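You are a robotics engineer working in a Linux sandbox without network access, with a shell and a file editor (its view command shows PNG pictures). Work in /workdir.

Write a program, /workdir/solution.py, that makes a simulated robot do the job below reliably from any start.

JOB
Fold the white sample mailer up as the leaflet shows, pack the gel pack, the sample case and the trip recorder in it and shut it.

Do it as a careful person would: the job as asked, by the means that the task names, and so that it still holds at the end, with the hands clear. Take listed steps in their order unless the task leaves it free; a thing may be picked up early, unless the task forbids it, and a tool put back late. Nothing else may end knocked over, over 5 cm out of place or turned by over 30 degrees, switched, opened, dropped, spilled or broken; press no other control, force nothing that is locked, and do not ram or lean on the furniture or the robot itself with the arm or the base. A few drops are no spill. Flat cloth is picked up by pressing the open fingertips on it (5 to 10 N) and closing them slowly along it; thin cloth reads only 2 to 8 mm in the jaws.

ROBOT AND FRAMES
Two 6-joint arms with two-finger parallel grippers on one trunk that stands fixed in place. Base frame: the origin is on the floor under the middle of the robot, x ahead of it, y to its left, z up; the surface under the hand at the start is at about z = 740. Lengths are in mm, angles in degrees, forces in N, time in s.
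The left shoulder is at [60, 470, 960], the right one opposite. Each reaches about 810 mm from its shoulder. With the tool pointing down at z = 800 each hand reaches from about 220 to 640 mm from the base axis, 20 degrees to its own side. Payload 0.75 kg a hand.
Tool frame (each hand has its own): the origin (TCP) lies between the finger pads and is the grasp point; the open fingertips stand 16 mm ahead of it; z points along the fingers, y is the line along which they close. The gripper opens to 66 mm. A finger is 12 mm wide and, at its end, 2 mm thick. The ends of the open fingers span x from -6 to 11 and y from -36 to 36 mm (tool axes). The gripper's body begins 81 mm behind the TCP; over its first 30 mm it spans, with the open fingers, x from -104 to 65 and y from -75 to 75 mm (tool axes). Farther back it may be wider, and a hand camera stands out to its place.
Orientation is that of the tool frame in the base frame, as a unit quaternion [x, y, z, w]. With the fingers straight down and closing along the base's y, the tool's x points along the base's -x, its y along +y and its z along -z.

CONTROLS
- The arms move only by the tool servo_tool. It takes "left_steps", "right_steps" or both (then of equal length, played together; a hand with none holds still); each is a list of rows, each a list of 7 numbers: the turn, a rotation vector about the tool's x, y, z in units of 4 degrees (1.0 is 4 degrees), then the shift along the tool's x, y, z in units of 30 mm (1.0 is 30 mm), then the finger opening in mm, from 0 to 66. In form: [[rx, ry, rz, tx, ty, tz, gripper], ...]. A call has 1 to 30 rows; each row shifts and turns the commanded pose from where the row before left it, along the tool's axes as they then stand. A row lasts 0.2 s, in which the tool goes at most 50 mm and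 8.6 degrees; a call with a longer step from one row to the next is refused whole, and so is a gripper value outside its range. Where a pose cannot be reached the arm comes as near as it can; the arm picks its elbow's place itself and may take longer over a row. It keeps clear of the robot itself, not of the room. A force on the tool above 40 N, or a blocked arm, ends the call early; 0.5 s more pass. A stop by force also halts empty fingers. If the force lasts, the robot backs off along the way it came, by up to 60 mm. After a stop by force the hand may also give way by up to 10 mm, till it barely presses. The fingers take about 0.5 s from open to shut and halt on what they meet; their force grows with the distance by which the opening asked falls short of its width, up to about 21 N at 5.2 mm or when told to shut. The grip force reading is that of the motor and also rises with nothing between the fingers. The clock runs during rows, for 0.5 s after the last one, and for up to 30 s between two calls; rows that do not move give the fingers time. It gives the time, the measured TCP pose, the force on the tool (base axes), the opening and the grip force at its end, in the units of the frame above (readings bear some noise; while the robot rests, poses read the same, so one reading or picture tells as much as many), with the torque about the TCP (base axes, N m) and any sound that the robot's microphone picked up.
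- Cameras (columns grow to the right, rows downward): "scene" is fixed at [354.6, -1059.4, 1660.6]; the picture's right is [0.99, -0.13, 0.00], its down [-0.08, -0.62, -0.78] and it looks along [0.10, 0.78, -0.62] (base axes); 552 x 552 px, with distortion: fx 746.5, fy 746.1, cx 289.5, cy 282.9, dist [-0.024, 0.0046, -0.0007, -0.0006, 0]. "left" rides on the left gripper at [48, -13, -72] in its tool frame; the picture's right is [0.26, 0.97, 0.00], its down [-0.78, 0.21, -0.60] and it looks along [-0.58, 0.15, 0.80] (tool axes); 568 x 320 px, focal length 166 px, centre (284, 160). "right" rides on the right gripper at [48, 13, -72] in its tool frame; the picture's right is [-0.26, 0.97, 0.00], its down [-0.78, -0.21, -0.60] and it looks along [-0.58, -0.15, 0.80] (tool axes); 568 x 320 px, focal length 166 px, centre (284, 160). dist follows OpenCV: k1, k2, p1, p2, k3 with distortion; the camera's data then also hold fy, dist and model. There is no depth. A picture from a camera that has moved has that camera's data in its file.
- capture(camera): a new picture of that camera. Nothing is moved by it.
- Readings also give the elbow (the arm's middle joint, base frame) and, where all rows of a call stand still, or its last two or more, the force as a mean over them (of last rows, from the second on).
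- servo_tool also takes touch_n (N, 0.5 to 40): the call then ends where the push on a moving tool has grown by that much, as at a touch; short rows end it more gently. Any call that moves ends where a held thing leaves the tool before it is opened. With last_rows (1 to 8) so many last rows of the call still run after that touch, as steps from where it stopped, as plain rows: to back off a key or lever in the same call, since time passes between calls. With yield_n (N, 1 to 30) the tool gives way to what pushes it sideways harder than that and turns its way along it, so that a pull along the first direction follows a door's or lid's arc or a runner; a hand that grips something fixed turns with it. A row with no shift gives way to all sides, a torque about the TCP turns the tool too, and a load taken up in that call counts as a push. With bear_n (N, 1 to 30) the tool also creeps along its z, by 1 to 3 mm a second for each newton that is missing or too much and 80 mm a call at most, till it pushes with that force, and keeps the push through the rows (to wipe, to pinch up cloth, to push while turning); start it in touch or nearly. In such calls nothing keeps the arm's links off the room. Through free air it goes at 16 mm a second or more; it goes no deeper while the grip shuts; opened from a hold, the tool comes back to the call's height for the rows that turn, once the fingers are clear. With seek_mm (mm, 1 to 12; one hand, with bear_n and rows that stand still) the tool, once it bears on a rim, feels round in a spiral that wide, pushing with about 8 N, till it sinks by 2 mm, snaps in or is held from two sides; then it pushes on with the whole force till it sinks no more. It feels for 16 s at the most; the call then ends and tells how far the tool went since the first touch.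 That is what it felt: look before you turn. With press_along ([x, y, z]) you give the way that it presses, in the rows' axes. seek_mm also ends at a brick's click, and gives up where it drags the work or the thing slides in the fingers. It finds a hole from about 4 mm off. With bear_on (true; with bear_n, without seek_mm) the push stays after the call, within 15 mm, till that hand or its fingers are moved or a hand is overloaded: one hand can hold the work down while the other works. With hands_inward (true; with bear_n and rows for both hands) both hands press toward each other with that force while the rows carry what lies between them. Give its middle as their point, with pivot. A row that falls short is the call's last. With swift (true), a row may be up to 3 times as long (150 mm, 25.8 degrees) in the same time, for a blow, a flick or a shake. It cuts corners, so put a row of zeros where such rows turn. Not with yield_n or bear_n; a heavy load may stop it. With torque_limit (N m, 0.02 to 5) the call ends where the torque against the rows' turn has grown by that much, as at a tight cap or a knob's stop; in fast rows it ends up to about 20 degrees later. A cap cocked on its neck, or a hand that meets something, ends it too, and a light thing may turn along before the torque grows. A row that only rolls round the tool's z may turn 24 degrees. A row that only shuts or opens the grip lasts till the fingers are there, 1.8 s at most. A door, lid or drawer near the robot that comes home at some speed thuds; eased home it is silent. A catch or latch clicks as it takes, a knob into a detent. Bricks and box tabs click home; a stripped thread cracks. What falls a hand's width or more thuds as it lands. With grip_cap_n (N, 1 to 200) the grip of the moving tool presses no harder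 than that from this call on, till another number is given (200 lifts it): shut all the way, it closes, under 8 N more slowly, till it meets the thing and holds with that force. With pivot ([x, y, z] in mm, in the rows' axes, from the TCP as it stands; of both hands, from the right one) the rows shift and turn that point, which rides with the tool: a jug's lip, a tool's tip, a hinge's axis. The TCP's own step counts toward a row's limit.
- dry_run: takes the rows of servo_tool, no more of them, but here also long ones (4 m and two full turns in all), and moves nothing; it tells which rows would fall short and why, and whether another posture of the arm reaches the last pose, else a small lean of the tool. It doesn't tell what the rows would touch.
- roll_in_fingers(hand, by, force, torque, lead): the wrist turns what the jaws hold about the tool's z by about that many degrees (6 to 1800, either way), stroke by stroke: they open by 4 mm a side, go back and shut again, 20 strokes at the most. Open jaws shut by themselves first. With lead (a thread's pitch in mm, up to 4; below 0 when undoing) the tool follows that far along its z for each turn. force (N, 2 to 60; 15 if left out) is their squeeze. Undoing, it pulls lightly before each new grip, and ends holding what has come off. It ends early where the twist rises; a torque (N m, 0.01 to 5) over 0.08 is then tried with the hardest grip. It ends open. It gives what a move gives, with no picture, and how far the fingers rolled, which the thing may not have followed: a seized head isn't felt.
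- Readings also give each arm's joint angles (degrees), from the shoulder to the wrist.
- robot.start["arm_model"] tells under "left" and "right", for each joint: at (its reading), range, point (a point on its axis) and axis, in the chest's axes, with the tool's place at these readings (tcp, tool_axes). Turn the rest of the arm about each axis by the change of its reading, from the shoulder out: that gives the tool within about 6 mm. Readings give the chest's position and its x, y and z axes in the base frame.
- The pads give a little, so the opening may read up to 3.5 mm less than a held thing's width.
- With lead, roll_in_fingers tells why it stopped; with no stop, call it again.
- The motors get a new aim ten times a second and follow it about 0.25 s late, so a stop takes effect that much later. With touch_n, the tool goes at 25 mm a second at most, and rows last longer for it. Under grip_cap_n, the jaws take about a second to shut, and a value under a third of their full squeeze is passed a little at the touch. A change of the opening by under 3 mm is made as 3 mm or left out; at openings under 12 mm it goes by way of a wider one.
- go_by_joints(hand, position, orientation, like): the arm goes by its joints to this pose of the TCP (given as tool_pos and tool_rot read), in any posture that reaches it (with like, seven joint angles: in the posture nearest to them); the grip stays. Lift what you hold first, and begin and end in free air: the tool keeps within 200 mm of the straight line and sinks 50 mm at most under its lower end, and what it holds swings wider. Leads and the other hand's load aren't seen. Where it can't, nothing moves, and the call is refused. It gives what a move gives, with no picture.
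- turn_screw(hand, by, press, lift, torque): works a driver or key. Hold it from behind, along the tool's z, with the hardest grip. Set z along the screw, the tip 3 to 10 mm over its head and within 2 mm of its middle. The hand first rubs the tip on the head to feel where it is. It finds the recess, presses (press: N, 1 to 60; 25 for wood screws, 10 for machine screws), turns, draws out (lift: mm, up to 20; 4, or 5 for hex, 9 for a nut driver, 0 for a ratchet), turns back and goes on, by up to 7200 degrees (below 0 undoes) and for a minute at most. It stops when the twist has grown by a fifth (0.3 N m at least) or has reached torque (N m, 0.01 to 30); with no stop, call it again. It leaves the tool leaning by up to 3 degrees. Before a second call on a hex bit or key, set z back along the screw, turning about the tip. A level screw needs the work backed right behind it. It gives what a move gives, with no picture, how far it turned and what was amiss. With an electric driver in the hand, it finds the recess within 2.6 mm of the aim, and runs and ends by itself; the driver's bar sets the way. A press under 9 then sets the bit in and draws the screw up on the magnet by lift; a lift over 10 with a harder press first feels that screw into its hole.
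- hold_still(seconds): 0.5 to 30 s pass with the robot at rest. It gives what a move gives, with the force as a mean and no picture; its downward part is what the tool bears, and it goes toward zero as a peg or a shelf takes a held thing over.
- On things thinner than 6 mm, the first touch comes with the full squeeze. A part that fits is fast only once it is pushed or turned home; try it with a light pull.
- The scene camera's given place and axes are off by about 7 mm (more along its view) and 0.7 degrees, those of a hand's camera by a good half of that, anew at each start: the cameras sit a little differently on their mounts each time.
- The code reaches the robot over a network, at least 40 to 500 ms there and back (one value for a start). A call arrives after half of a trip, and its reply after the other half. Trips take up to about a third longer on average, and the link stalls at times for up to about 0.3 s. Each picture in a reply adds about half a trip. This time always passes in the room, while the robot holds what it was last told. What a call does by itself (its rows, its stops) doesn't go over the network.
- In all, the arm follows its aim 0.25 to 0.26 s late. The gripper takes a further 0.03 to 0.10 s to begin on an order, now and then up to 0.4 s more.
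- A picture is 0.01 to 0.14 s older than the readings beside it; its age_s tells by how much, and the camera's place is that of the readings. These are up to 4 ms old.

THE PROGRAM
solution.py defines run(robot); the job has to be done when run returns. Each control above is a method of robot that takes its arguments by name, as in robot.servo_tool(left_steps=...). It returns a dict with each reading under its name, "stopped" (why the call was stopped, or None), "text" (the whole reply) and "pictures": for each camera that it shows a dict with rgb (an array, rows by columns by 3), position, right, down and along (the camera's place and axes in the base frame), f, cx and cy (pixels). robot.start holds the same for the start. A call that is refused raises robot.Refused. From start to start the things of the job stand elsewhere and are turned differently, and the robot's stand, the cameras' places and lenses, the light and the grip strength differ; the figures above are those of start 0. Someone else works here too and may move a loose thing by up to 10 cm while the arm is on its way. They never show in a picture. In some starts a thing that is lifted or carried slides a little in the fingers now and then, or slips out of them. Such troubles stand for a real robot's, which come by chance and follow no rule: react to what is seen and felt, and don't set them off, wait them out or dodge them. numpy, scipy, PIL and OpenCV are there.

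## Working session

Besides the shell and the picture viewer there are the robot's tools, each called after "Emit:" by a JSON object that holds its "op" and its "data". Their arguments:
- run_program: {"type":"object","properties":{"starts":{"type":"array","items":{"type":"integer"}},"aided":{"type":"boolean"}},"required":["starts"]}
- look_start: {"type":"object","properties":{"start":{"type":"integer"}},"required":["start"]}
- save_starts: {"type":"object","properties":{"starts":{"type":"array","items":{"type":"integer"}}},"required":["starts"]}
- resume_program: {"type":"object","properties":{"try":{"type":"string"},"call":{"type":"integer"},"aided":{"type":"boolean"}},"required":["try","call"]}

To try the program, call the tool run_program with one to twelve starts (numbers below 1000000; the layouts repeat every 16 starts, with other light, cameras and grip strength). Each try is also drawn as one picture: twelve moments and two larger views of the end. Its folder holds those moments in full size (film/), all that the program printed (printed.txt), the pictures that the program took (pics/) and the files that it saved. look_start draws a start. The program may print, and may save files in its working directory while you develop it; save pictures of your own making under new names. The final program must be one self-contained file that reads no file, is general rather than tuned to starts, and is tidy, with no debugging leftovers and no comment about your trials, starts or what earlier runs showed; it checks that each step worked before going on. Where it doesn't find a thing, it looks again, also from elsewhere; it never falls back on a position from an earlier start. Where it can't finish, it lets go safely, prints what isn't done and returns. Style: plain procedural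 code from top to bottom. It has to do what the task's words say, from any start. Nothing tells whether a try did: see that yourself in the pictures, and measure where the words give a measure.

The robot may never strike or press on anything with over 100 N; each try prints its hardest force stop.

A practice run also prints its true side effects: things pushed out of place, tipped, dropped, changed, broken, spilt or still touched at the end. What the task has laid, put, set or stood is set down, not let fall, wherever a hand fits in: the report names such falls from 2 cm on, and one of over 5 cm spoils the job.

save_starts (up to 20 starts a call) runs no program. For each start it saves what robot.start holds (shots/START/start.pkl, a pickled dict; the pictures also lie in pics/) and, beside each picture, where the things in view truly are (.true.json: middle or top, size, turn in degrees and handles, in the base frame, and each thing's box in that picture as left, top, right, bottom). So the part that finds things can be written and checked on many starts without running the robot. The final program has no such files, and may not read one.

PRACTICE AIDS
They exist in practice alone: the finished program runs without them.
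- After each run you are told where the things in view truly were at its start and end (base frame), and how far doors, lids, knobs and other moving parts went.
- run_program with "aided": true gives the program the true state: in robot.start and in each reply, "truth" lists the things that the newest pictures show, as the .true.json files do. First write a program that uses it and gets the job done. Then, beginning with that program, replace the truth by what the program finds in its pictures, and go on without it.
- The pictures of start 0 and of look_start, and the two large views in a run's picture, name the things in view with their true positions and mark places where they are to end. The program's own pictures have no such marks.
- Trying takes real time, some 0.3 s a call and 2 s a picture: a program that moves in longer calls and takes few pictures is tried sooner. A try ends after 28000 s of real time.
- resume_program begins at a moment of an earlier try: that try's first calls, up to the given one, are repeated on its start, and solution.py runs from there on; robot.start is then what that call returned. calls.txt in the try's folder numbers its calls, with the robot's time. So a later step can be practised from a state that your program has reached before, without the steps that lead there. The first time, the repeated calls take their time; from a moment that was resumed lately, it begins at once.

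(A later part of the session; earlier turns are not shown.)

```bash
cd /workdir && sed -n 520,1041p src/c_steps.py
```

```text
        if panel.endswith(('side', 'front ear')):
            believe(panel, 88, 2)
    survey(hand, 'front wall', target=[0, -57, 0], distance=150)
    if angle_of('front wall') < 72:
        raise Trouble('the front wall does not stay rolled')
    press_tabs_home(hand)
    if S['clicks'] < 2:
        raise Trouble('the tabs do not click home')
    for panel in FRONT:
        believe(panel, 89.5, 0.1)
    let_up(other)


# ---------------------------------------------------------------- the back wall and the lid

def poking(hand, C, spot, lean):
    """The pose in which the shut fingertips are at spot, out from a crease and over it."""
    return placed(folding(hand, C, 0, 0, lean)[:3, :3], apply(C, [spot[0], 0, spot[1]]), TIP)


def on_lid(back, lid, along):
    """A spot on the lid's outside: so far out from the back wall's crease and so far over it."""
    return (43 * level(back) + along * level(back + lid) + 2.5 * level(back + lid - 90))[:2]


def pinch_front_wall(hand):
    T, S['hold'] = poking(hand, crease_frame('front wall')[0], (-3.5, 24), 90), 4
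    travel({hand: shifted(T, 60 * EZ)}, {hand: 34})
    follow(hand, line(aim(hand), T, 15))
    follow(hand, [T] * 3, gap=0)
    sh(hand, TIP, 'pinch %.1f' % S['reply'][hand + '_finger_gap'])  #D


def let_go(hand, gap=30):
    follow(hand, [where(hand)] * 4, gap=gap)
    follow(hand, [shifted(aim(hand), -d * aim(hand)[:3, 2]) for d in (10, 30, 50, 70)])


def set_straight(hand, target, distance):
    """Looks at the mailer, and slides it back by its front wall if it has strayed."""
    for _ in range(4):
        survey(hand, target=target, distance=distance)
        if np.linalg.norm(mailer()[:3, 3] - CROSSWISE[:3, 3]) < 18 and abs(way_to(CROSSWISE)[1]) < 7:
            return
        pinch_front_wall(hand)
        grip = inverse(mailer()) @ aim(hand)
        move(hand, CROSSWISE @ grip, step=10)
        moved = where(hand) @ inverse(grip)
        let_go(hand)
        believe('mailer', [*moved[:2, 3], heading(moved[:3, 0])], [6, 6, 4])
    raise Trouble('the mailer does not get to where it can be shut')


def lift_lid(hand, end=50):
    """Takes the lid by its near wing and lifts it off the table."""
    T, C = mailer() @ panel_poses(S['x'])['left wing'], crease_frame('back wall')[0]
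    along, spot = T[:3, 0] * cos(35) - T[:3, 1] * sin(35), apply(T, [-87 - 16, 150, CARD / 2])
    grips = [placed(axes(along, sign * T[:3, 2]), spot, TIP) for sign in (1, -1)]

    def raised(grip, a):
        return twist(np.r_[0, 0, 0, -a * C[:3, 1]], C[:3, 3]) @ grip

    grip = min(grips, key=lambda G: strain(hand, [raised(G, a) for a in range(0, end, 8)]))
    travel({hand: shifted(grip, -55 * grip[:3, 2])}, {hand: 26})
    move(hand, grip, step=12)
    follow(hand, [grip], gap=0)
    sh(hand, TIP, 'grip')  #D
    angles = np.linspace(0, end, 10)
    work(hand, [raised(grip, a) for a in angles], [2.5 * (EZ * cos(a) - C[:3, 0] * sin(a)) for a in angles], rest=12)
    sh(hand, TIP, 'raised')  #D
    work(hand, [raised(grip, a) for a in np.linspace(end, end / 2, 5)])
    T = aim(hand)
    follow(hand, [shifted(T, -d * T[:3, 2]) for d in (0, 0, 0, 10, 30, 55)], gap=24)
    sh(hand, TIP, 'off')  #D


def get_behind_lid(hand, back, lid, along, lean, gap):
    C = crease_frame('back wall')[0]
    T = rolling(hand, C, on_lid(back, lid, along), lean, gap)
    behind = shifted(T, 60 * C[:3, 0])
    travel({hand: shifted(behind, 30 * EZ)}, {hand: gap})
    follow(hand, line(aim(hand), behind) + line(behind, T, 10))
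    sh(hand, TIP, 'behind')  #D


def push_lid(hand, keys, newtons):
    """Leads the far fingertip along on the lid. Keys: back wall, lid, the spot's place, lean, gap."""
    C, rows = crease_frame('back wall')[0], between(keys, 7)
    forces = [f * (cos(back + lid) * EZ - sin(back + lid) * C[:3, 0])
              for (back, lid), f in zip(rows[:, :2], np.linspace(*newtons, len(rows)))]
    work(hand, [rolling(hand, C, on_lid(*row[:3]), *row[3:]) for row in rows], forces, rows[:, 4], rest=0)
    sh(hand, TIP, 'lid %d %d' % tuple(rows[-1, :2]))  #D


def raise_back(hand):
    """Stands the back wall and the lid up, while the other hand grips the front wall."""
    other = OTHER[hand]
    park(hand)
    set_straight(other, [0, -57, 0], 150)
    pinch_front_wall(other)
    for _ in range(3):
        survey(hand, target=[0, 120, 0], distance=200)
        if angle_of('back wall') + angle_of('lid') < 12:
            lift_lid(hand)
        get_behind_lid(hand, 7, 0, 97, 48, 0)
        push_lid(hand, [[7, 0, 97, 48, 0], [50, 6, 90, 45, 0], [90, 10, 90, 45, 0]], (0, 2.5))
        wait(6)
        push_lid(hand, [[90, 10, 90, 45, 0], [45, 0, 92, 45, 0]], (0, 0))
        follow(hand, [shifted(aim(hand), y * mailer()[:3, 1] + z * EZ) for y, z in ((15, 0), (35, 5), (55, 25), (65, 55), (65, 90))])
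        believe('back wall', 47, 30)
        believe('lid', 5, 5)
        survey(hand, 'back wall', target=[0, 80, 0], distance=230, tilt=10)
        if angle_of('back wall') > 33:
            park(hand)
            return let_go(other)
    raise Trouble('the back wall does not come up')


HORN_GAP = 15
UNDER_LID = (0, -20, 0)


def lower_lid(hand, other, gap=62):
    """One open hand tips the lid over while a fingertip of the other one holds the front wall down."""
    Y, back, lid, S['hold'] = mailer()[:3, 1], angle_of('back wall'), angle_of('lid'), 20
    T = rolling(other, crease_frame('front wall')[0], (-5.5, 45.5), 38, HORN_GAP)
    travel({other: shifted(T, 50 * EZ - 20 * Y)}, {other: HORN_GAP})
    follow(other, [shifted(T, z * EZ) for z in (35, 20, 10, 5, 2, 0, 0, 0)], np.outer([0, 0, 0, 0, 2, 8, 14, 20], -EZ))
    sh(other, TIP, 'claw')  #D
    keys = [[back - 4, lid - 5, 53, 42, gap], [88, max(lid, 10), 53, 42, gap], [90, max(lid, 30), 53, 42, gap],
            [90, 52, 53, 45, gap]]
    get_behind_lid(hand, *keys[0])
    for i, newtons in enumerate(((1, 2.5), (2.5, 4), (4, 4))):
        push_lid(hand, keys[i:i + 2], newtons)
    way = [shifted(where(other), z * EZ - d * Y) for z, d in ((0, 0), (0, 0), (3, 2), (5, 12), (8, 25), (12, 40))]
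    drive({hand: [(S[hand]['q'], -5 * EZ, gap)], other: plan_for(other, way, np.outer([-8, 0, 0, 0, 0, 0], EZ))})
    sh(hand, TIP, 'alone')  #D


def tuck_flap(hand, other):
    """A finger of the other hand bends the flap in and hooks over the front wall, so that it guides it like a shoehorn."""
    Y, front, back = mailer()[:3, 1], crease_frame('front wall')[0], crease_frame('back wall')[0]

    def lowering(start, end, newtons):
        rows = np.linspace(start, end, 5)
        poses = [rolling(hand, back, on_lid(a, b, 53), lean, gap) for a, b, lean, gap in rows]
        return plan_for(hand, poses, -newtons * EZ, end[3])

    def horn(u, z):
        return rolling(other, front, (u, z), 60, HORN_GAP)

    drive({hand: lowering((90, 52, 45, 62), (90, 66, 54, 62), 5), other: plan_for(other, line(aim(other), horn(30, 49), 10))})
    sh(other, TIP, 'ready')  #D
    S['hold'] = 5
    for places, z, push, down, share in (((24, 18, 12), 49, 1, 0, 0.5), ((8, 4), 50, 3, 0, 0.5), ((0, -3), 50, 4, 0, 0.5),
                                         ((-6, -9, -12, -12), 48.5, 9, 0, 1), ((-13, -13, -14), 41, 7, 5, 1)):
        braced(other, plan_for(other, [horn(u, z) for u in places], push * Y - down * EZ), rest=0, share=share)
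        sh(other, TIP, 'horn %.1f' % S['reply'][other + '_finger_gap'])  #D
    hooked, half, low = [(S[other]['q'], -4 * EZ, HORN_GAP)], (85, 75, 54, 66), (85, 83, 54, 66)
    drive({hand: lowering((90, 66, 54, 62), half, 7), other: hooked}, rest=0)
    sh(hand, TIP, 'press')  #D
    for newtons in (7, 10, 13, 17, 21):
        drive({hand: lowering(half if newtons == 7 else low, low, newtons), other: hooked}, rest=0)
        sh(hand, TIP, 'press%d' % newtons)  #D
        sh(other, TIP, 'press')  #D
        if where(hand)[2, 3] < aim(hand)[2, 3] - 5:
            break
    way = [shifted(where(other), z * EZ - d * Y) for z, d in ((0, 0), (4, 1), (8, 3), (13, 5), (18, 8), (24, 13), (29, 24), (32, 40))]
    drive({hand: lowering(low, low, np.clip(newtons, 10, 13)), other: plan_for(other, way)})
    sh(hand, TIP, 'captured')  #D
    drive({hand: lowering(low, (90, 91, 60, 62), 8)})
    sh(hand, TIP, 'shut')  #D
    wait(5)
    let_up(hand)
    let_up(other)


def shows_contents(view):
    """Whether the colour of the sample case or of the trip recorder shows about the mailer."""
    for name in ('sample case', 'trip recorder'):
        for loop in patches(view, name, THINGS[name]['shades'][1]):
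            place = apply(inverse(mailer()), under_pixel(view, loop.mean(0), 22)[0])
            if cv2.contourArea(loop) > 150 and np.abs(place[:2]).max() < 150:
                return True
    return False


def lid_stays_down(hand):
    """Looks whether the lid has sprung open, and where the mailer is now."""
    park(OTHER[hand])
    travel({hand: viewing(hand, apply(mailer(), UNDER_LID), 180)}, {hand: 66})
    sprung = shows_contents(take(hand))
    for panel, angle in zip(('back wall', 'lid', 'flap'), (50, 41, 55) if sprung else (87.5, 94, 84)):
        believe(panel, angle, 5 if sprung else 3)
    unsettle(20, 5)
    survey(hand, target=UNDER_LID, distance=180)
    return not sprung


def press_lid_home(hand):
    """Presses on the front of the lid. Returns whether that went down level with the walls."""
    T = pressing(hand, apply(mailer(), [0, -26, 42]))
    travel({hand: shifted(T, 75 * EZ)}, {hand: 0})
    for z in (45, 25, 18, 12, 6, 1):
        move(hand, shifted(T, z * EZ), np.interp(z, [12, 25], [-12, 0]) * EZ, step=7)
        sh(hand, TIP, 'home')  #D
        if where(hand)[2, 3] > aim(hand)[2, 3] + 4:
            break
    wait(5)
    home = where(hand)[2, 3] < T[2, 3] + 5
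    let_up(hand)
    return home


def shut(hand):
    other = OTHER[hand]
    for _ in range(4):
        if angle_of('lid') < 70:
            park(hand)
            set_straight(other, UNDER_LID, 180)
            lower_lid(hand, other)
            tuck_flap(hand, other)
        if lid_stays_down(other) and press_lid_home(other) and lid_stays_down(other):
            return park(other)
    raise Trouble('the lid does not stay shut')


# ---------------------------------------------------------------- moving the things

def hand_for(point):
    return 'left' if point[1] > 0 else 'right'


def look_at(target, distance=200, tilt=25, swing=0):
    hand = hand_for(target)
    park(OTHER[hand])
    travel({hand: viewing(hand, target, distance, tilt, swing)}, {hand: 66})
    return take(hand)


def find_thing(name):
    """Looks for a thing where it was last seen, then all over the table. Returns its pose."""
    places = [(400, 300), (570, 300), (330, 400), (430, 60)]
    looks = [(np.array([x, SIDE[hand] * y, TABLE]), 250) for x, y in places for hand in HANDS]
    if S['things'][name] is not None:
        last = S['things'][name][:3, 3]
        looks = [(last, 190), (last, 220, 40, -30)] + sorted(looks, key=lambda look: np.linalg.norm(look[0] - last))
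    for look in looks:
        place = spot_thing(look_at(*look), name)
        if place is not None:
            S['things'][name] = place
            return place
    raise Trouble(f'the {name} is not to be seen')


def reaches(hand, T):
    """Whether the hand comes to T and over it, with some room to spare."""
    away = 8 * level(heading(T[:3, 3] - shoulder(hand)))
    return strain(hand, [shifted(T, 60 * EZ + away), shifted(T, away)]) < 160


def clears_leaflet(T):
    """Whether the hand's body keeps short of the leaning leaflet, as the thing that it grips at T does."""
    x, _, z = apply(T, [(-122, 24, -104), (-122, -24, -104), (67, 0, -62), (0, 80, -72), (0, -80, -72)]).T
    return np.max(x - 0.45 * (z - TABLE)) < max(S['room'] - 5, T[0, 3] + 45)


def choose_grip(hand, name, place, goal, suits):
    """A grip across the thing's width, in its own frame, and the goal pose that goes with it; or None."""
    height = THINGS[name]['size'][2]
    for tilt in (0, 10, -10, 18, -18):
        for flip in (0, 180):
            grip = placed(turn(EZ, flip) @ turn(EY, tilt) @ axes(-EZ, EY), [0, 0, max(height - 13, 7)], TIP)
            for end in (goal, goal @ pose(turn(EZ, 180), 0)):
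                if suits(end @ grip) and clears_leaflet(place @ grip) and all(reaches(hand, T @ grip) for T in (place, end)):
                    return grip, end
    return None


def draw_nearer(hand, name, place):
    """Presses on the near end of a thing that lies too far off, and draws it toward the shoulder."""
    length, _, height = THINGS[name]['size']
    ends = apply(place, [[s * (length / 2 - 11), 0, height] for s in (1, -1)])
    start = min(ends, key=lambda p: np.linalg.norm(p - shoulder(hand)))
    track = start + np.outer(np.linspace(0, 80, 9), level(heading(shoulder(hand) - start)))
    press_down({hand: pressing(hand, start)}, 4)
    sh(hand, TIP, 'on thing', np.eye(4))  #D
    drive({hand: dragging(hand, track, 4)})
    sh(hand, TIP, 'drawn', np.eye(4))  #D
    let_up(hand)
    S['things'][name] = shifted(place, track[-1] - start)


def holds(hand, name):
    return S[hand]['gap'] == 0 and abs(S['reply'][hand + '_finger_gap'] + 1.5 - THINGS[name]['size'][1]) < 5


def pick(hand, name, T):
    """Checks from above that the thing still lies at the grip T, then takes it. Returns whether it is held."""
    place = S['things'][name]
    travel({hand: shifted(T, 60 * EZ)}, {hand: 66})
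    seen = spot_thing(take(hand), name)
    if seen is None:
        return False
    S['things'][name] = seen = seen @ pose(turn(EZ, 180 * (seen[:3, 0] @ place[:3, 0] < 0)), 0)
    shift, swing = np.linalg.norm(difference(place, seen).reshape(2, 3), axis=1)
    T = seen @ inverse(place) @ T
    if shift > 20 or swing > 20 or posture_for(hand, T) is None:
        return False
    follow(hand, line(aim(hand), shifted(T, 35 * EZ), 14) + line(shifted(T, 35 * EZ), T, 12))
    sh(hand, TIP, 'down', seen)  #D
    follow(hand, [T] * 2, gap=0)
    sh(hand, TIP, 'picked %.1f' % S['reply'][hand + '_finger_gap'], seen)  #D
    S[hand]['taken'] = name, T
    if holds(hand, name):
        follow(hand, [shifted(T, z * EZ) for z in (5, 15, 30)])
    if not holds(hand, name):
        let_go(hand, 66)
    return holds(hand, name)


def grip_as_seen(hand, name, grip):
    """The grip as it is now, after whatever the thing has slid in the fingers."""
    view = take(hand)
    tool = true_pose(hand, view['q'])
    place, corners = tool @ inverse(grip), corners_of(name)
    outline = project(view, apply(inverse(camera_pose(view)) @ place, corners))
    found = [(place, 0.6)]
    for saturation in THINGS[name]['shades']:
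        loops = [loop for loop in patches(view, name, saturation)
                 if np.all((loop.mean(0) > outline.min(0)) & (loop.mean(0) < outline.max(0)))]
        found += [fit_thing(view, name, np.vstack(loops), place, [0, 2, 4])] if loops else []
    seen = max(found, key=lambda result: result[1])[0]
    dbg('in hand', difference(place, seen), [round(float(q), 2) for _, q in found], TRUE.get(name, {}).get('tilt'))  #D
    return inverse(shifted(seen, (place - seen)[2, 3] * EZ)) @ tool


def put(hand, name, T):
    """Sets the held thing down at the grip T and lets go of it."""
    follow(hand, line(aim(hand), shifted(T, 8 * EZ), 14) + [shifted(T, z * EZ) for z in (4, 1, 0)])
    follow(hand, [T], -2 * EZ)
    sh(hand, TIP, 'put')  #D
    follow(hand, [T] * 3, gap=THINGS[name]['size'][1] + 5)
    follow(hand, [shifted(T, -d * T[:3, 2]) for d in (5, 15, 30, 50, 70)])


def set_aside(name):
    """Lays the thing near its hand's shoulder, clear of the room that the folding takes."""
    for _ in range(8):
        place = find_thing(name)
        hand, others = hand_for(place[:3, 3]), [T for n, T in S['things'].items() if n != name and T is not None]
        spots = [np.array([x, SIDE[hand] * 445, TABLE]) for x in (380, 480, 575)]
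        spots = [p for p in spots if all(np.linalg.norm(p - T[:3, 3]) > 90 for T in others)] or spots
        goal = pose(turn(EZ, 90), min(spots, key=lambda p: np.linalg.norm(p - place[:3, 3])))
        if np.linalg.norm(goal[:3, 3] - place[:3, 3]) < 30:
            return
        choice = choose_grip(hand, name, place, goal, lambda T: True)
        if choice is None:
            draw_nearer(hand, name, place)
        elif pick(hand, name, place @ choice[0]):
            grip, goal = choice
            move(hand, shifted(aim(hand), 10 * EZ))
            travel({hand: shifted(goal @ grip, 40 * EZ)})
            if holds(hand, name):
                put(hand, name, goal @ grip_as_seen(hand, name, grip))
                S['things'][name] = goal
    raise Trouble(f'the {name} does not get out of the way')


def clear_table():
    view = take('scene')
    S['room'] = leaflet_foot(view) or leaflet_foot(look_at(np.array([600, 0, TABLE]))) or S['room']
    dbg('room', S['room'])  #D
    for name in THINGS:
        S['things'][name] = spot_thing(view, name)
    for name in THINGS:
        if S['things'][name] is None:
            find_thing(name)
    for name in sorted(THINGS, key=lambda name: -abs(S['things'][name][1, 3])):
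        set_aside(name)
    park(*HANDS)


def clears_lid(T):
    """Whether the hand's body, at this pose in the mailer, keeps clear of the open lid."""
    camera_behind, lean = T[:3, 0] @ mailer()[:3, 1] > 0, -T[:3, 2] @ mailer()[:3, 1]
    return -0.35 < lean < (0.2 if camera_behind else -0.1)


def lies_inside(name, place):
    X, Y, _ = apply(inverse(mailer()) @ place, corners_of(name)).T
    return np.abs(X).max() < 90 and Y.min() > -52 and Y.max() < 58


def pack(name):
    length = THINGS[name]['size'][0]
    for _ in range(6):
        place = find_thing(name)
        if lies_inside(name, place):
            return
        hand = hand_for(place[:3, 3])
        survey(hand, target=[0, 0, 0], distance=250, tilt=15)
        goal = mailer() @ pose(turn(EZ, 90), [THINGS[name]['place'], 45 - length / 2, CARD])
        choice = choose_grip(hand, name, place, goal, clears_lid)
        if choice is None:
            draw_nearer(hand, name, place)
        elif pick(hand, name, place @ choice[0]):
            grip, goal = choice
            T = goal @ grip
            over = shifted(T, 58 * EZ)
            if hand == 'left':
                way = level(heading(T[:3, 3] - shoulder(hand)))
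                over = pose(turn(np.cross(way, EZ), 12) @ T[:3, :3], T[:3, 3] + 185 * EZ)
            move(hand, shifted(aim(hand), (over[2, 3] - aim(hand)[2, 3]) * EZ), step=30)
            travel({hand: over})
            move(hand, shifted(T, 55 * EZ), step=25)
            if holds(hand, name):
                put(hand, name, goal @ grip_as_seen(hand, name, grip))
                S['things'][name] = goal
            seen = spot_thing(take(hand), name)
            move(hand, over, step=30)
            if seen is not None and lies_inside(name, seen):
                return
    raise Trouble(f'the {name} does not get into the mailer')


# ---------------------------------------------------------------- the job

CROSSWISE = pose(np.eye(3), [420, -45, TABLE])      # the front wall for the right hand, the lid for the left


def lengthwise(farthest):
    """The lid away from the robot and short of the leaflet: a side and a wing for each hand."""
    return pose(turn(EZ, -90), [min(max(S['room'] - 252, 368), farthest), 0, TABLE])


def free_hands():
    """Sets down what a hand carries where it took it, lets go of the mailer and parks."""
    for hand in HANDS:
        S[hand]['q'], S[hand]['force'] = read_joints(hand), np.zeros(3)
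        if S[hand]['taken'] and holds(hand, S[hand]['taken'][0]):
            name, T = S[hand]['taken']
            move(hand, shifted(aim(hand), 50 * EZ))
            travel({hand: shifted(T, 60 * EZ)})
            put(hand, name, T)
        elif where(hand, TIP)[2] < TABLE + 120:
            let_go(hand, min(S['reply'][hand + '_finger_gap'] + 12, 66))
    park(*HANDS)


def attempt(step, *arguments):
    """Does a step of the job. Where that goes wrong, frees the hands and begins it again."""
    for tries_left in (2, 1, 0):
        try:
            return step(*arguments)
        except (Trouble, S['robot'].Refused) as trouble:
            print(f'Trouble: {trouble}.')
            dbg('TROUBLE', trouble)  #D
            free_hands()
            if not tries_left:
                raise


def fold_sides():
    attempt(lay_blank, lengthwise(400))
    mark('laid')  #D
    for hand in HANDS:
        attempt(fold_panel, hand, hand + ' side', 0, (35 * SIDE[hand], 0), 150, 86, 81)
        let_up(OTHER[hand])


def fold_ears():
    for ear, x, y in ((' front ear', 65, 140), (' back ear', 72, -80)):
        for hand in HANDS:
            attempt(fold_ear, hand, hand + ear, (x * SIDE[hand], y))


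def fold_wings_and_flap():
    attempt(bring_to, lengthwise(360))
    for hand in HANDS:
        attempt(fold_panel, hand, hand + ' wing', 160, (28 * SIDE[hand], 155), 149, 92, 87)
        let_up(OTHER[hand])
    mark('wings')  #D
    attempt(bring_to, CROSSWISE)
    attempt(fold_panel, 'left', 'flap', 10, (-10, 125), 95, 55, 42)
    let_up('right')


def fold_front():
    for panel in FRONT[1:]:
        believe(panel, 1, 2)
    attempt(roll_front, 'right')


def run(robot):
    begin(robot)
    undone = ['fold the mailer', *(f'pack the {name}' for name in THINGS), 'shut the mailer']
    try:
        attempt(calibrate)
        mark('cal')  #D
        attempt(clear_table)
        mark('clear')  #D
        fold_sides()
        mark('sides')  #D
        fold_ears()
        mark('ears')  #D
        fold_wings_and_flap()
        mark('flap')  #D
        fold_front()
        mark('rolled')  #D
        attempt(raise_back, 'left')
        mark('open')  #D
        undone.pop(0)
        for name in THINGS:
            attempt(pack, name)
            mark(name.split()[0])  #D
            undone.pop(0)
        attempt(shut, 'left')
        mark('shut')  #D
        print('The mailer is folded, packed and shut.')
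    except (Trouble, robot.Refused) as trouble:
        print(f'Given up because {trouble}. Not done: {", ".join(undone)}.')
```

```bash
cd /workdir && cat src/b_vision.py
```

```text
# ---------------------------------------------------------------- pictures

def take(camera):
    return view_of(camera, listen(S['robot'].capture(camera=camera))['pictures'][camera])


def view_of(camera, picture):
    """A picture with what is needed to measure in it."""
    view = dict(picture, camera=camera)
    red = picture['rgb'][:, :, 0].astype(np.float32)
    view['light'] = np.log(cv2.GaussianBlur(red, (0, 0), 0.7) + 25)
    dark = (picture['rgb'].mean(2) < 0.25 * np.percentile(picture['rgb'].mean(2), 88)).astype(np.uint8)
    if camera in HANDS:
        tool = given_pose(picture) @ inverse(S[camera]['mount'])
        view['q'] = backward(camera, tool, read_joints(camera))[0]
        dark *= about_hands(view)
    dark = cv2.morphologyEx(dark, cv2.MORPH_OPEN, np.ones((5, 5), np.uint8))
    view['robot'] = cv2.dilate(dark, np.ones((7, 7), np.uint8)).astype(np.float32)
    return view


def about_hands(view):
    """The part of a picture in which a hand may show."""
    rows, columns = np.indices(view['light'].shape, np.float32)
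    rays = np.dstack([columns - view['cx'], rows - view['cy'], np.full_like(rows, view['f'])])
    rays /= np.linalg.norm(rays, axis=2, keepdims=True)
    near = np.zeros(rows.shape, bool)
    for hand in HANDS:
        half = S['reply'][hand + '_finger_gap'] / 2
        balls = [(4, s * (half + 1 + 0.25 * d), 12 - d, 11 + 0.55 * d) for s in (1, -1) for d in (0, 8, 18, 30, 45, 60)]
        if hand == view['camera']:
            T = inverse(S[hand]['mount'] @ twist(S['x'][AT[hand, 'camera']]))
            balls += [(-30, y, -60, 50) for y in (-70, 0, 70)]
        else:
            T = inverse(camera_pose(view)) @ where(hand)
            balls += [(0, 0, -90, 90), (-80, 0, -120, 60), (0, 0, -180, 70)]
        for *centre, radius in balls:
            centre = apply(T, centre).astype(np.float32)
            near |= rays @ centre > np.sqrt(max(centre @ centre - radius ** 2, 0))
    return near


def camera_pose(view, x=None):
    x, camera = S['x'] if x is None else x, view['camera']
    if camera == 'scene':
        return given_pose(view) @ twist(x[AT['scene']])
    return true_pose(camera, view['q'], x) @ S[camera]['mount'] @ twist(x[AT[camera, 'camera']])


def project(view, points):
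    """Pixels of points given in the camera's frame."""
    depth = np.maximum(points[..., 2], 1e-3)
    a, b = points[..., 0] / depth, points[..., 1] / depth
    if 'dist' in view:
        k1, k2, p1, p2, k3 = view['dist']
        r = np.minimum(a * a + b * b, 2)
        a, b = a * k + 2 * p1 * a * b + p2 * (r + 2 * a * a), b * k + p1 * (r + 2 * b * b) + 2 * p2 * a * b
    return np.stack([view['f'] * a + view['cx'], view.get('fy', view['f']) * b + view['cy']], -1)


def under_pixel(view, pixel, height):
    """The point at that height over the table which a pixel shows, and its depth."""
    camera = camera_pose(view)
    ray = camera[:3, :3] @ [*(pixel - [view['cx'], view['cy']]) / view['f'], 1]
    depth = (TABLE + height - camera[2, 3]) / min(ray[2], -1e-6)
    return camera[:3, 3] + depth * ray, depth


def sample(image, pixels, outside=None):
    pixels = np.clip(pixels, -9999, 9999).astype(np.float32)
    border = cv2.BORDER_REPLICATE if outside is None else cv2.BORDER_CONSTANT
    return cv2.remap(image, pixels[..., 0], pixels[..., 1], cv2.INTER_LINEAR, borderMode=border,
                     borderValue=outside or 0)


def across(view, points, along, outward):
    """Pixels of edge points, and unit vectors along and outward across the edge there."""
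    pixels = project(view, points)
    t = project(view, points + 0.5 * along) - pixels
    t /= np.linalg.norm(t, axis=1, keepdims=True) + 1e-9
    n = t[:, ::-1] * [1, -1]
    n *= np.where(((project(view, points + 0.5 * outward) - pixels) * n).sum(1) < 0, -1, 1)[:, None]
    return pixels, t, n


def steps_across(view, pixels, t, n, offsets):
    """How much the light falls going outward, at each offset across each edge point."""
    spots = pixels[:, None] + offsets[..., None] * n[:, None]
    fall = 0
    for along in (-1, 0, 1):
        inner, outer = (np.exp(sample(view['light'], spots + along * t[:, None] + s * n[:, None])) for s in (-1, 1))
        fall = fall + (inner - outer) / 3
    return fall / np.exp(sample(view['light'], spots)).max(1, keepdims=True), spots


def best_offsets(score, offsets, reach):
    """The strongest near peak of each row of scores: its offset and its height."""
    peak = np.zeros_like(score, bool)
    peak[:, 1:-1] = (score[:, 1:-1] >= score[:, :-2]) & (score[:, 1:-1] > score[:, 2:])
    merit = np.minimum(score, 0.25) * np.exp(-0.5 * (offsets / (0.8 * reach)) ** 2) + 0.1 * score
    k, i = np.clip(np.argmax(np.where(peak, merit, -1), 1), 1, len(offsets) - 2), np.arange(len(score))
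    a, b, c = score[i, k - 1], score[i, k], score[i, k + 1]
    return offsets[k] + 0.25 * np.clip((a - c) / np.minimum(a - 2 * b + c, -1e-6), -1, 1), b * peak[i, k]


def refine(x, keys, misfit, scale, noise):
    """Steps from x toward the estimate that agrees best with the pixel misfits and with what is known."""
    at = np.concatenate([AT[key] for key in keys])
    r = misfit(x)
    J = np.zeros((len(r), len(x)))
    for i in at:
        J[:, i] = (misfit(x + 0.01 * (np.arange(len(x)) == i)) - r) / 0.01
    known, start = np.linalg.inv(S['P']), x
    for _ in range(4):
        now = r + J @ (x - start)
        weight = 1 / (1 + (now / scale) ** 2) ** 2 / noise ** 2
        P = np.linalg.inv(known + J.T @ (J * weight[:, None]))
        x = x - P @ (J.T @ (weight * now) + known @ (x - S['x']))
    return x, (P + P.T) / 2


# ---------------------------------------------------------------- the fingers in the hand's picture

def finger_edges():
    """Points on the outline of the open fingers' ends, with the way along and the way out."""
    rows = []
    for s in (1, -1):
        rows += [([x, 33 * s, 16], EX, EZ) for x in np.linspace(1, 7, 8)]
        for x, back, out in ((9.1, [0.19, 0.46 * s, -1], EX), (-1.1, [-0.32, 0.08 * s, -1], -EX)):
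            rows += [(np.add([x, 33 * s, 16], np.multiply(k, back)), back, out) for k in np.linspace(3, 18, 8)]
    return np.array(rows).transpose(1, 0, 2)


def find_fingers(view):
    """Learns from the open fingers' outline how the camera sits on the hand."""
    hand, at = view['camera'], AT[view['camera'], 'camera']
    points, along, outward = finger_edges()

    def seen_from(x):
        return inverse(S[hand]['mount'] @ twist(x[at]))

    x = S['x'].copy()
    T = seen_from(x)
    n = across(view, apply(T, points), along @ T[:3, :3].T, outward @ T[:3, :3].T)[2]
    shifts = np.stack(np.meshgrid(np.arange(-14, 15.), np.arange(-14, 15.), np.arange(-24, 25., 2)), -1).reshape(-1, 3)
    pixels = project(view, apply(T, points) - shifts[:, None])
    rise = sample(view['light'], pixels + 1.5 * n) - sample(view['light'], pixels - 1.5 * n)
    x[at[:3]] += shifts[np.argmax(np.minimum(rise, 0.6).sum(1))]
    for reach in (3, 2):
        T = seen_from(x)
        pixels, t, n = across(view, apply(T, points), along @ T[:3, :3].T, outward @ T[:3, :3].T)
        offsets = np.arange(-reach, reach + 0.1, 0.5)
        offset, strength = best_offsets(-steps_across(view, pixels, t, n, offsets[None])[0], offsets, reach)
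        found, good = pixels + offset[:, None] * n, strength > 0.15

        def misfit(x):
            return ((project(view, apply(seen_from(x), points)) - found) * n).sum(1)[good]

        x, P = refine(x, [(hand, 'camera')], misfit, 0.4 * reach, 0.8)
    if np.sum(np.abs(misfit(x)) < 0.8) < 0.7 * len(points):
        return False
    S.update(x=x, P=P)
    return True


# ---------------------------------------------------------------- the mailer in a picture

def inside(points, outline):
    a = np.array(outline, float)
    b = np.roll(a, -1, 0)
    x, y = points[:, :1], points[:, 1:2]
    crossing = (b[:, 0] - a[:, 0]) * (y - a[:, 1]) / (b[:, 1] - a[:, 1] + 1e-12) + a[:, 0]
    return (((a[:, 1] > y) != (b[:, 1] > y)) & (x < crossing)).sum(1) % 2 == 1


def edge_table():
    """Points along the blank's edges: panel, place, way along, way out, and what lies next to it."""
    rows = []
    for index, (name, (parent, _, _, outline)) in enumerate(PANELS.items()):
        for loop in [outline] + ([SLOT, mirrored(SLOT)] if name == 'floor' else []):
            for a, b in zip(np.array(loop, float), np.roll(loop, -1, 0)):
                length = np.linalg.norm(b - a)
                along = (b - a) / length
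                out = along[::-1] * [1, -1]
                for s in np.arange(2 + length % 4 / 2, length - 1.9, 4):
                    p = a + s * along
                    near = [[n for n in PANELS if inside((p + d * out)[None], PANELS[n][3])[0]] for d in (1, 3, 5)]
                    crease = loop is outline and near[0]
                    if not crease or near[0] == [parent]:
                        rows.append([index, *p, CARD / 2, *along, 0, *out, 0, bool(crease), any(near)])
    rows = np.array(rows)
    return {'panel': rows[:, 0].astype(int), 'point': rows[:, 1:4], 'along': rows[:, 4:7], 'out': rows[:, 7:10],
            'crease': rows[:, 10] > 0, 'narrow': rows[:, 11] > 0}


EDGES = edge_table()


def edge_frames(view, x):
    """For each panel, what carries its points on the flat blank into the camera's frame."""
    seen = inverse(camera_pose(view, x)) @ mailer(x)
    return np.array([seen @ T for T in panel_poses(x).values()])


def carried(frames, vectors, shift=1):
    return np.einsum('nij,nj->ni', frames[:, :3, :3], vectors) + shift * frames[:, :3, 3]


def hidden(frames, points, panel):
    """Which points, given in the camera's frame, lie behind another panel."""
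    behind = np.zeros(len(points), bool)
    for index, (T, (_, _, _, outline)) in enumerate(zip(frames, PANELS.values())):
        eye, local = inverse(T)[:3, 3], apply(inverse(T), points)
        face = CARD * (eye[2] > CARD / 2)
        share = (face - eye[2]) / (local[:, 2] - eye[2] + 1e-9)
        hit = eye + share[:, None] * (local - eye)
        behind |= (panel != index) & (share > 0) & (np.abs(local[:, 2] - face) > 0.5) & (share < 1) & inside(hit, outline)
    return behind


def family(panels):
    """Which edge points belong to these panels or to those that hang on them."""
    names = list(panels)
    for name in CREASES:
        names += [name] * (PANELS[name][0] in names)
    return np.isin(EDGES['panel'], [list(PANELS).index(name) for name in names])


def edges_in(view, x, chosen):
    """The chosen edge points that the estimate x lets the camera see, and how they lie in its frame and its picture."""
    edges = {key: column[chosen] for key, column in EDGES.items()}
    frames, panel = edge_frames(view, x), edges['panel']
    own = frames[panel]
    lying = np.array([T[2, 2] > 0.97 and abs(apply(T, [*PANELS[n][1], 0])[2]) < 4 for n, T in panel_poses(x).items()])
    bent = np.array([False] + [abs(x[AT[n][0]]) > 35 for n in CREASES])
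    facing = np.sign(-(carried(own, edges['point']) * own[:, :3, 2]).sum(1))
    local = edges['point'] + np.outer(facing, EZ) * CARD / 2
    points = carried(own, local)
    pixels, t, n = across(view, points, carried(own, edges['along'], 0), carried(own, edges['out'], 0))
    thickness = ((project(view, points - CARD * facing[:, None] * own[:, :3, 2]) - pixels) * n).sum(1)
    edges.update(lying=lying[panel], local=local, point=points, pixel=pixels, t=t, n=n, thickness=thickness)
    seen = (points[:, 2] > 25) & (bent[panel] | ~edges['crease']) & ~hidden(frames, points, panel)
    return {key: column[seen] for key, column in edges.items()}


def match_edges(view, x, reach, chosen):
    """Looks for the chosen edge points within reach pixels of where x puts them.

    Returns the pixel misfits of the ones that it finds, as a function of the
    estimate, and how clear each of those is that should be in view.
    """
    edges = edges_in(view, x, chosen & ~(EDGES['narrow'] & (reach > 5)))
    pixels, t, n, lying = (edges[key] for key in ('pixel', 't', 'n', 'lying'))
    if len(pixels) == 0:
        return None, np.zeros(0)
    offsets = np.arange(-reach - 0.5, reach + 0.6, 0.5)
    fall, spots = steps_across(view, pixels, t, n, offsets[None])
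    rim = steps_across(view, pixels, t, n, offsets + np.maximum(edges['thickness'], 0)[:, None])[0]
    score = np.where(lying[:, None], fall, (np.abs(fall) + np.abs(rim)) * 0.7)
    score[sample(view['robot'], spots, 1) > 0.3] = 0
    offset, strength = best_offsets(score, offsets, reach)
    shown = sample(view['robot'], pixels[None], 1)[0] < 0.3
    good = shown & (strength > 0.04)
    found = pixels + offset[:, None] * n
    view['dbg'] = (shown, good, pixels)  #D

    def misfit(x):
        at = project(view, carried(edge_frames(view, x)[edges['panel'][good]], edges['local'][good]))
        return ((at - found[good]) * n[good]).sum(1) * np.where(lying[good], 1, 0.5)

    return misfit, strength[shown]


def track(view, x, reaches, without=()):
    """Fits the estimate to the mailer's edges. Returns it, and for each edge point in view how clearly it fits."""
    camera = view['camera']
    keys = ['mailer'] + [n for n in CREASES if S['P'][AT[n][0], AT[n][0]] > 0.05 and n not in without]
    keys += ['scene'] if camera == 'scene' else [(camera, part) for part in ('joints', 'stand', 'camera', 'rest')]
    for reach in reaches:
        misfit, strength = match_edges(view, x, reach, ~family(without))
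        if np.sum(strength > 0.04) < 20:
            return x, S['P'], np.zeros(20)
        x, P = refine(x, keys, misfit, 0.25 * reach, 0.5 * reach)
    fits = np.zeros(len(strength))
    fits[strength > 0.04] = np.abs(misfit(x)) < 0.8
    return x, P, fits * np.clip(strength / 0.25, 0, 1)


def measure_angle(view, x, panel, unsure):
    """The angle of a panel at which its edges show best, or None; the unsure panels that hang on it are left out.

    Seen edge-on, its edge would lie on the line of its crease, so that counts for less.
    """
    chosen = family([panel]) & ~family([name for name in unsure if PANELS[name][0] == panel]) & ~EDGES['crease']
    angles, scores = np.arange(-45 if 'ear' in panel else 0, 120, 2.5), []
    for angle in angles:
        trial = x.copy()
        trial[AT[panel]] = angle
        strength = match_edges(view, trial, 1, chosen)[1]
        eye = inverse(edge_frames(view, trial)[list(PANELS).index(panel)])[:3, 3] - [*PANELS[panel][1], CARD / 2]
        edge_on = 'ear' not in panel and abs(eye[2]) < 0.16 * np.linalg.norm(np.cross(eye, [*PANELS[panel][2], 0]))
        scores.append(np.sum(np.minimum(strength, 0.3) - 0.08) * (0.4 if edge_on else 1))
    view.setdefault('scan', {})[panel] = angles, np.array(scores)  #D
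    best = np.argmax(np.convolve(scores, [0.5, 1, 0.5], 'same') - ((angles - x[AT[panel]]) / 60) ** 2)
    return angles[best] if scores[best] > 0.8 else None


def edge_maps(view):
    """For eight directions, where the light falls that way; and for eight more, where it changes either way."""
    down, right = np.gradient(view['light'])
    falls = np.array([np.clip(-right * cos(a) - down * sin(a) - 0.4 * np.abs(down * cos(a) - right * sin(a)), 0, 0.05)
                      for a in range(0, 360, 45)], np.float32) * (1 - view['robot'])
    blur = 1.5 if view['camera'] == 'scene' else 2.5
    maps = [*falls, *(0.7 * (falls + np.roll(falls, 4, 0)))]
    return np.pad([cv2.GaussianBlur(m, (0, 0), blur) - 0.6 * cv2.GaussianBlur(m, (0, 0), 4 * blur) for m in maps],
                  ((0, 0), (1, 1), (1, 1)))


def search(view, far, swing, without):
    """Tries the mailer at all places within far mm and swing degrees of the estimate. Returns the best ones."""
    maps, chosen, x = edge_maps(view), ~family(without) & ~EDGES['narrow'], S['x'].copy()
    ticks = np.arange(-far, far + 1, 5.0)
    shifts = np.stack(np.meshgrid(ticks, ticks, [0]), -1).reshape(-1, 3)
    shifts = shifts[np.linalg.norm(shifts, axis=1) < 1.15 * far]
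    moves, scores, places = (shifts @ camera_pose(view)[:3, :3]).astype(np.float32), [], []
    for yaw in x[AT['mailer'][2]] + np.arange(-swing, swing + 1, 4):
        x[AT['mailer'][2]] = yaw
        edges = {key: column[::3] for key, column in edges_in(view, x, chosen).items()}
        way = np.round(heading(edges['n'].T) / 45).astype(int) % 8 + 8 * ~edges['lying']
        pixels = project(view, edges['point'].astype(np.float32) + moves[:, None]) + 1.5
        columns, rows = np.clip(pixels, 0, np.array(maps.shape[:0:-1]) - 1).astype(int).transpose(2, 0, 1)
        scores.append(maps[way, rows, columns].sum(1))
        places.append(x[AT['mailer']] + shifts)
    scores, places, best = np.concatenate(scores), np.vstack(places), []
    for _ in range(4):
        best.append(places[np.argmax(scores)])
        scores[np.abs(wrap(places - best[-1], np.array([9999, 9999, 360]))).max(1) < 14] = -np.inf
    return best


def locate(view, area=None, panels=(), least=0.3):
    """Finds the mailer in a view and learns from it, if its edges fit at least so clearly.

    It is looked for at the estimate and in the area of so many mm and degrees round that.
    The panels named may stand at any angle; the first of them has to show.
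    """
    if view['camera'] in HANDS:
        believe((view['camera'], 'rest'), 0, SPREAD[AT[view['camera'], 'rest']])
    results = []
    for start in [S['x'][AT['mailer']]] + (search(view, *area, panels) if area else []):
        x = S['x'].copy()
        x[AT['mailer']] = start
        results.append(track(view, x, (4, 3, 2, 2) if view['camera'] == 'scene' else (12, 8, 5, 3, 2, 2), panels))
    x, P, fits = max(results, key=lambda result: np.sum(result[2] - 0.25))
    view['res'] = [(round(float(r[2].mean()), 2), len(r[2])) for r in results]  #D
    if fits.mean() < least or np.mean(fits > 0) < 0.5 or np.sum(fits > 0) < 40:
        return False
    if panels:
        for panel in panels:
            angle = measure_angle(view, x, panel, panels)
            if angle is not None:
                x[AT[panel]] = angle
                believe(panel, angle, 4)
            elif panel == panels[0]:
                return False
        x, P, _ = track(view, x, (2, 2))
    S.update(x=x, P=P)
    return True


def table_map(view, image, middle, half, step, outside=None):
    """An image of the view redrawn as seen from above: x grows along the rows' index, y along the columns'."""
    ticks = np.arange(-half, half + 0.1, step)
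    grid = np.stack(np.meshgrid(middle[0] + ticks, middle[1] + ticks, [TABLE], indexing='ij'), -1)[:, :, 0]
    points = apply(inverse(camera_pose(view)), grid)
    pixels = np.where(points[..., 2:] > 20, project(view, points), -9999)
    return sample(image, pixels, outside), grid


def leaflet_foot(view):
    """How far ahead the table is free before the leaflet begins, or None if the view doesn't show it."""
    light, grid = table_map(view, view['light'], [720, 0], 120, 3)
    robot = table_map(view, view['robot'], [720, 0], 120, 3, outside=1)[0] > 0.1
    rise = np.clip(np.where(robot[4:] | robot[:-4], 0, light[4:] - light[:-4]), -0.25, 0.25)
    columns = np.arange(rise.shape[1])
    lines = [np.round(row + slope * (columns - columns.mean())).astype(int)
             for row in range(len(rise)) for slope in np.arange(-0.25, 0.26, 0.025)]
    lines = [rows for rows in lines if 0 <= rows.min() and rows.max() < len(rise)]
    scores = np.array([rise[rows, columns].mean() for rows in lines])
    view['res'] = scores.max()  #D
    if scores.max() < 0.1:
        return None
    return min(grid[rows.min() + 2, 0, 0] for rows, score in zip(lines, scores) if score > 0.7 * scores.max())


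# ---------------------------------------------------------------- the things in a picture

WAYS = np.array([level(a)[:2] for a in range(0, 360, 3)])


def corners_of(name):
    """The corners of a thing's box, a little cut, in its own frame: x along it, z up from its foot."""
    length, width, height = THINGS[name]['size']
    return np.array([(sx * (length / 2 - cut), sy * (width / 2 - 2 + cut), z)
                     for sx in (1, -1) for sy in (1, -1) for cut in (0, 2) for z in (1, height - 0.5)])


def patches(view, name, saturation):
    """The outlines of the patches that have the thing's colour, the largest first."""
    first, last, brightness = THINGS[name]['colour']
    hsv = cv2.cvtColor(cv2.GaussianBlur(view['rgb'].astype(np.float32) / 255, (0, 0), 0.6), cv2.COLOR_RGB2HSV)
    mask = cv2.inRange(hsv, (first, saturation, brightness), (last, 1, 1))
    mask = cv2.morphologyEx(mask, cv2.MORPH_OPEN, np.ones((3, 3), np.uint8))
    loops = cv2.findContours(mask, cv2.RETR_EXTERNAL, cv2.CHAIN_APPROX_NONE)[0]
    return [loop[:, 0] for loop in sorted(loops, key=cv2.contourArea, reverse=True) if len(loop) > 12]


def fit_thing(view, name, points, start, free):
    """Moves the thing from the pose start, along and about its free axes, till its outline runs round the points.

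    Returns the pose and how well it agrees, from 0 to 1.
    """
    seen, corners = inverse(camera_pose(view)), corners_of(name)
    hull = cv2.convexHull(points.astype(np.float32))[:, 0]
    rim = np.vstack([np.linspace(a, b, int(np.linalg.norm(b - a)) + 1, False) for a, b in zip(hull, np.roll(hull, -1, 0))])
    rim = rim[::len(rim) // 120 + 1]
    bare = sample(cv2.erode(1 - view['robot'], np.ones((3, 3)), borderValue=0), rim[None], 0)[0] > 0.7

    def moved(x):
        return start @ twist(np.eye(6)[free].T @ x, corners.mean(0))

    def misfit(x):
        outside = (rim @ WAYS.T - (project(view, apply(seen @ moved(x), corners)) @ WAYS.T).max(0)).max(1) + 0.5
        return np.r_[np.where(bare, outside, np.maximum(outside, 0)), x / 25]

    x = least_squares(misfit, np.zeros(3), loss='soft_l1', x_scale=5, max_nfev=40).x
    area = cv2.contourArea(cv2.convexHull(project(view, apply(seen @ moved(x), corners)).astype(np.float32)))
    close = np.abs(misfit(x)[:len(rim)]) < 1 + 0.025 * np.sqrt(area)
    filled = cv2.contourArea(hull) / area
    return moved(x), close.mean() * min(filled / 0.8, 1.1 / max(filled, 0.1), 1) * min(bare.mean() / 0.6, 1)


def spot_thing(view, name):
    """The thing's pose on the table, if the view shows it. Glare pales its colour, so paler shades are tried too."""
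    found = [(None, 0.72)]
    for saturation in THINGS[name]['shades']:
        loops, tried = patches(view, name, saturation), []
        for loop in loops[:12]:
            middle = loop.mean(0)
            (x, y, _), depth = under_pixel(view, middle, 15)
            near = [i for i, o in enumerate(loops) if np.linalg.norm(o.mean(0) - middle) < 75 * view['f'] / depth]
            if 170 < x < 820 and abs(y) < 560 and near not in tried:
                tried.append(near)
                found += [fit_thing(view, name, np.vstack([loops[i] for i in near]), pose(turn(EZ, yaw), [x, y, TABLE]), [0, 1, 5])
                          for yaw in (0, 60, 120)]
        if max(agreement for _, agreement in found) > 0.92:
            break
    view['res'] = max(q for _, q in found[1:] + [(0, 0)])  #D
    return max(found, key=lambda result: result[1])[0]
```

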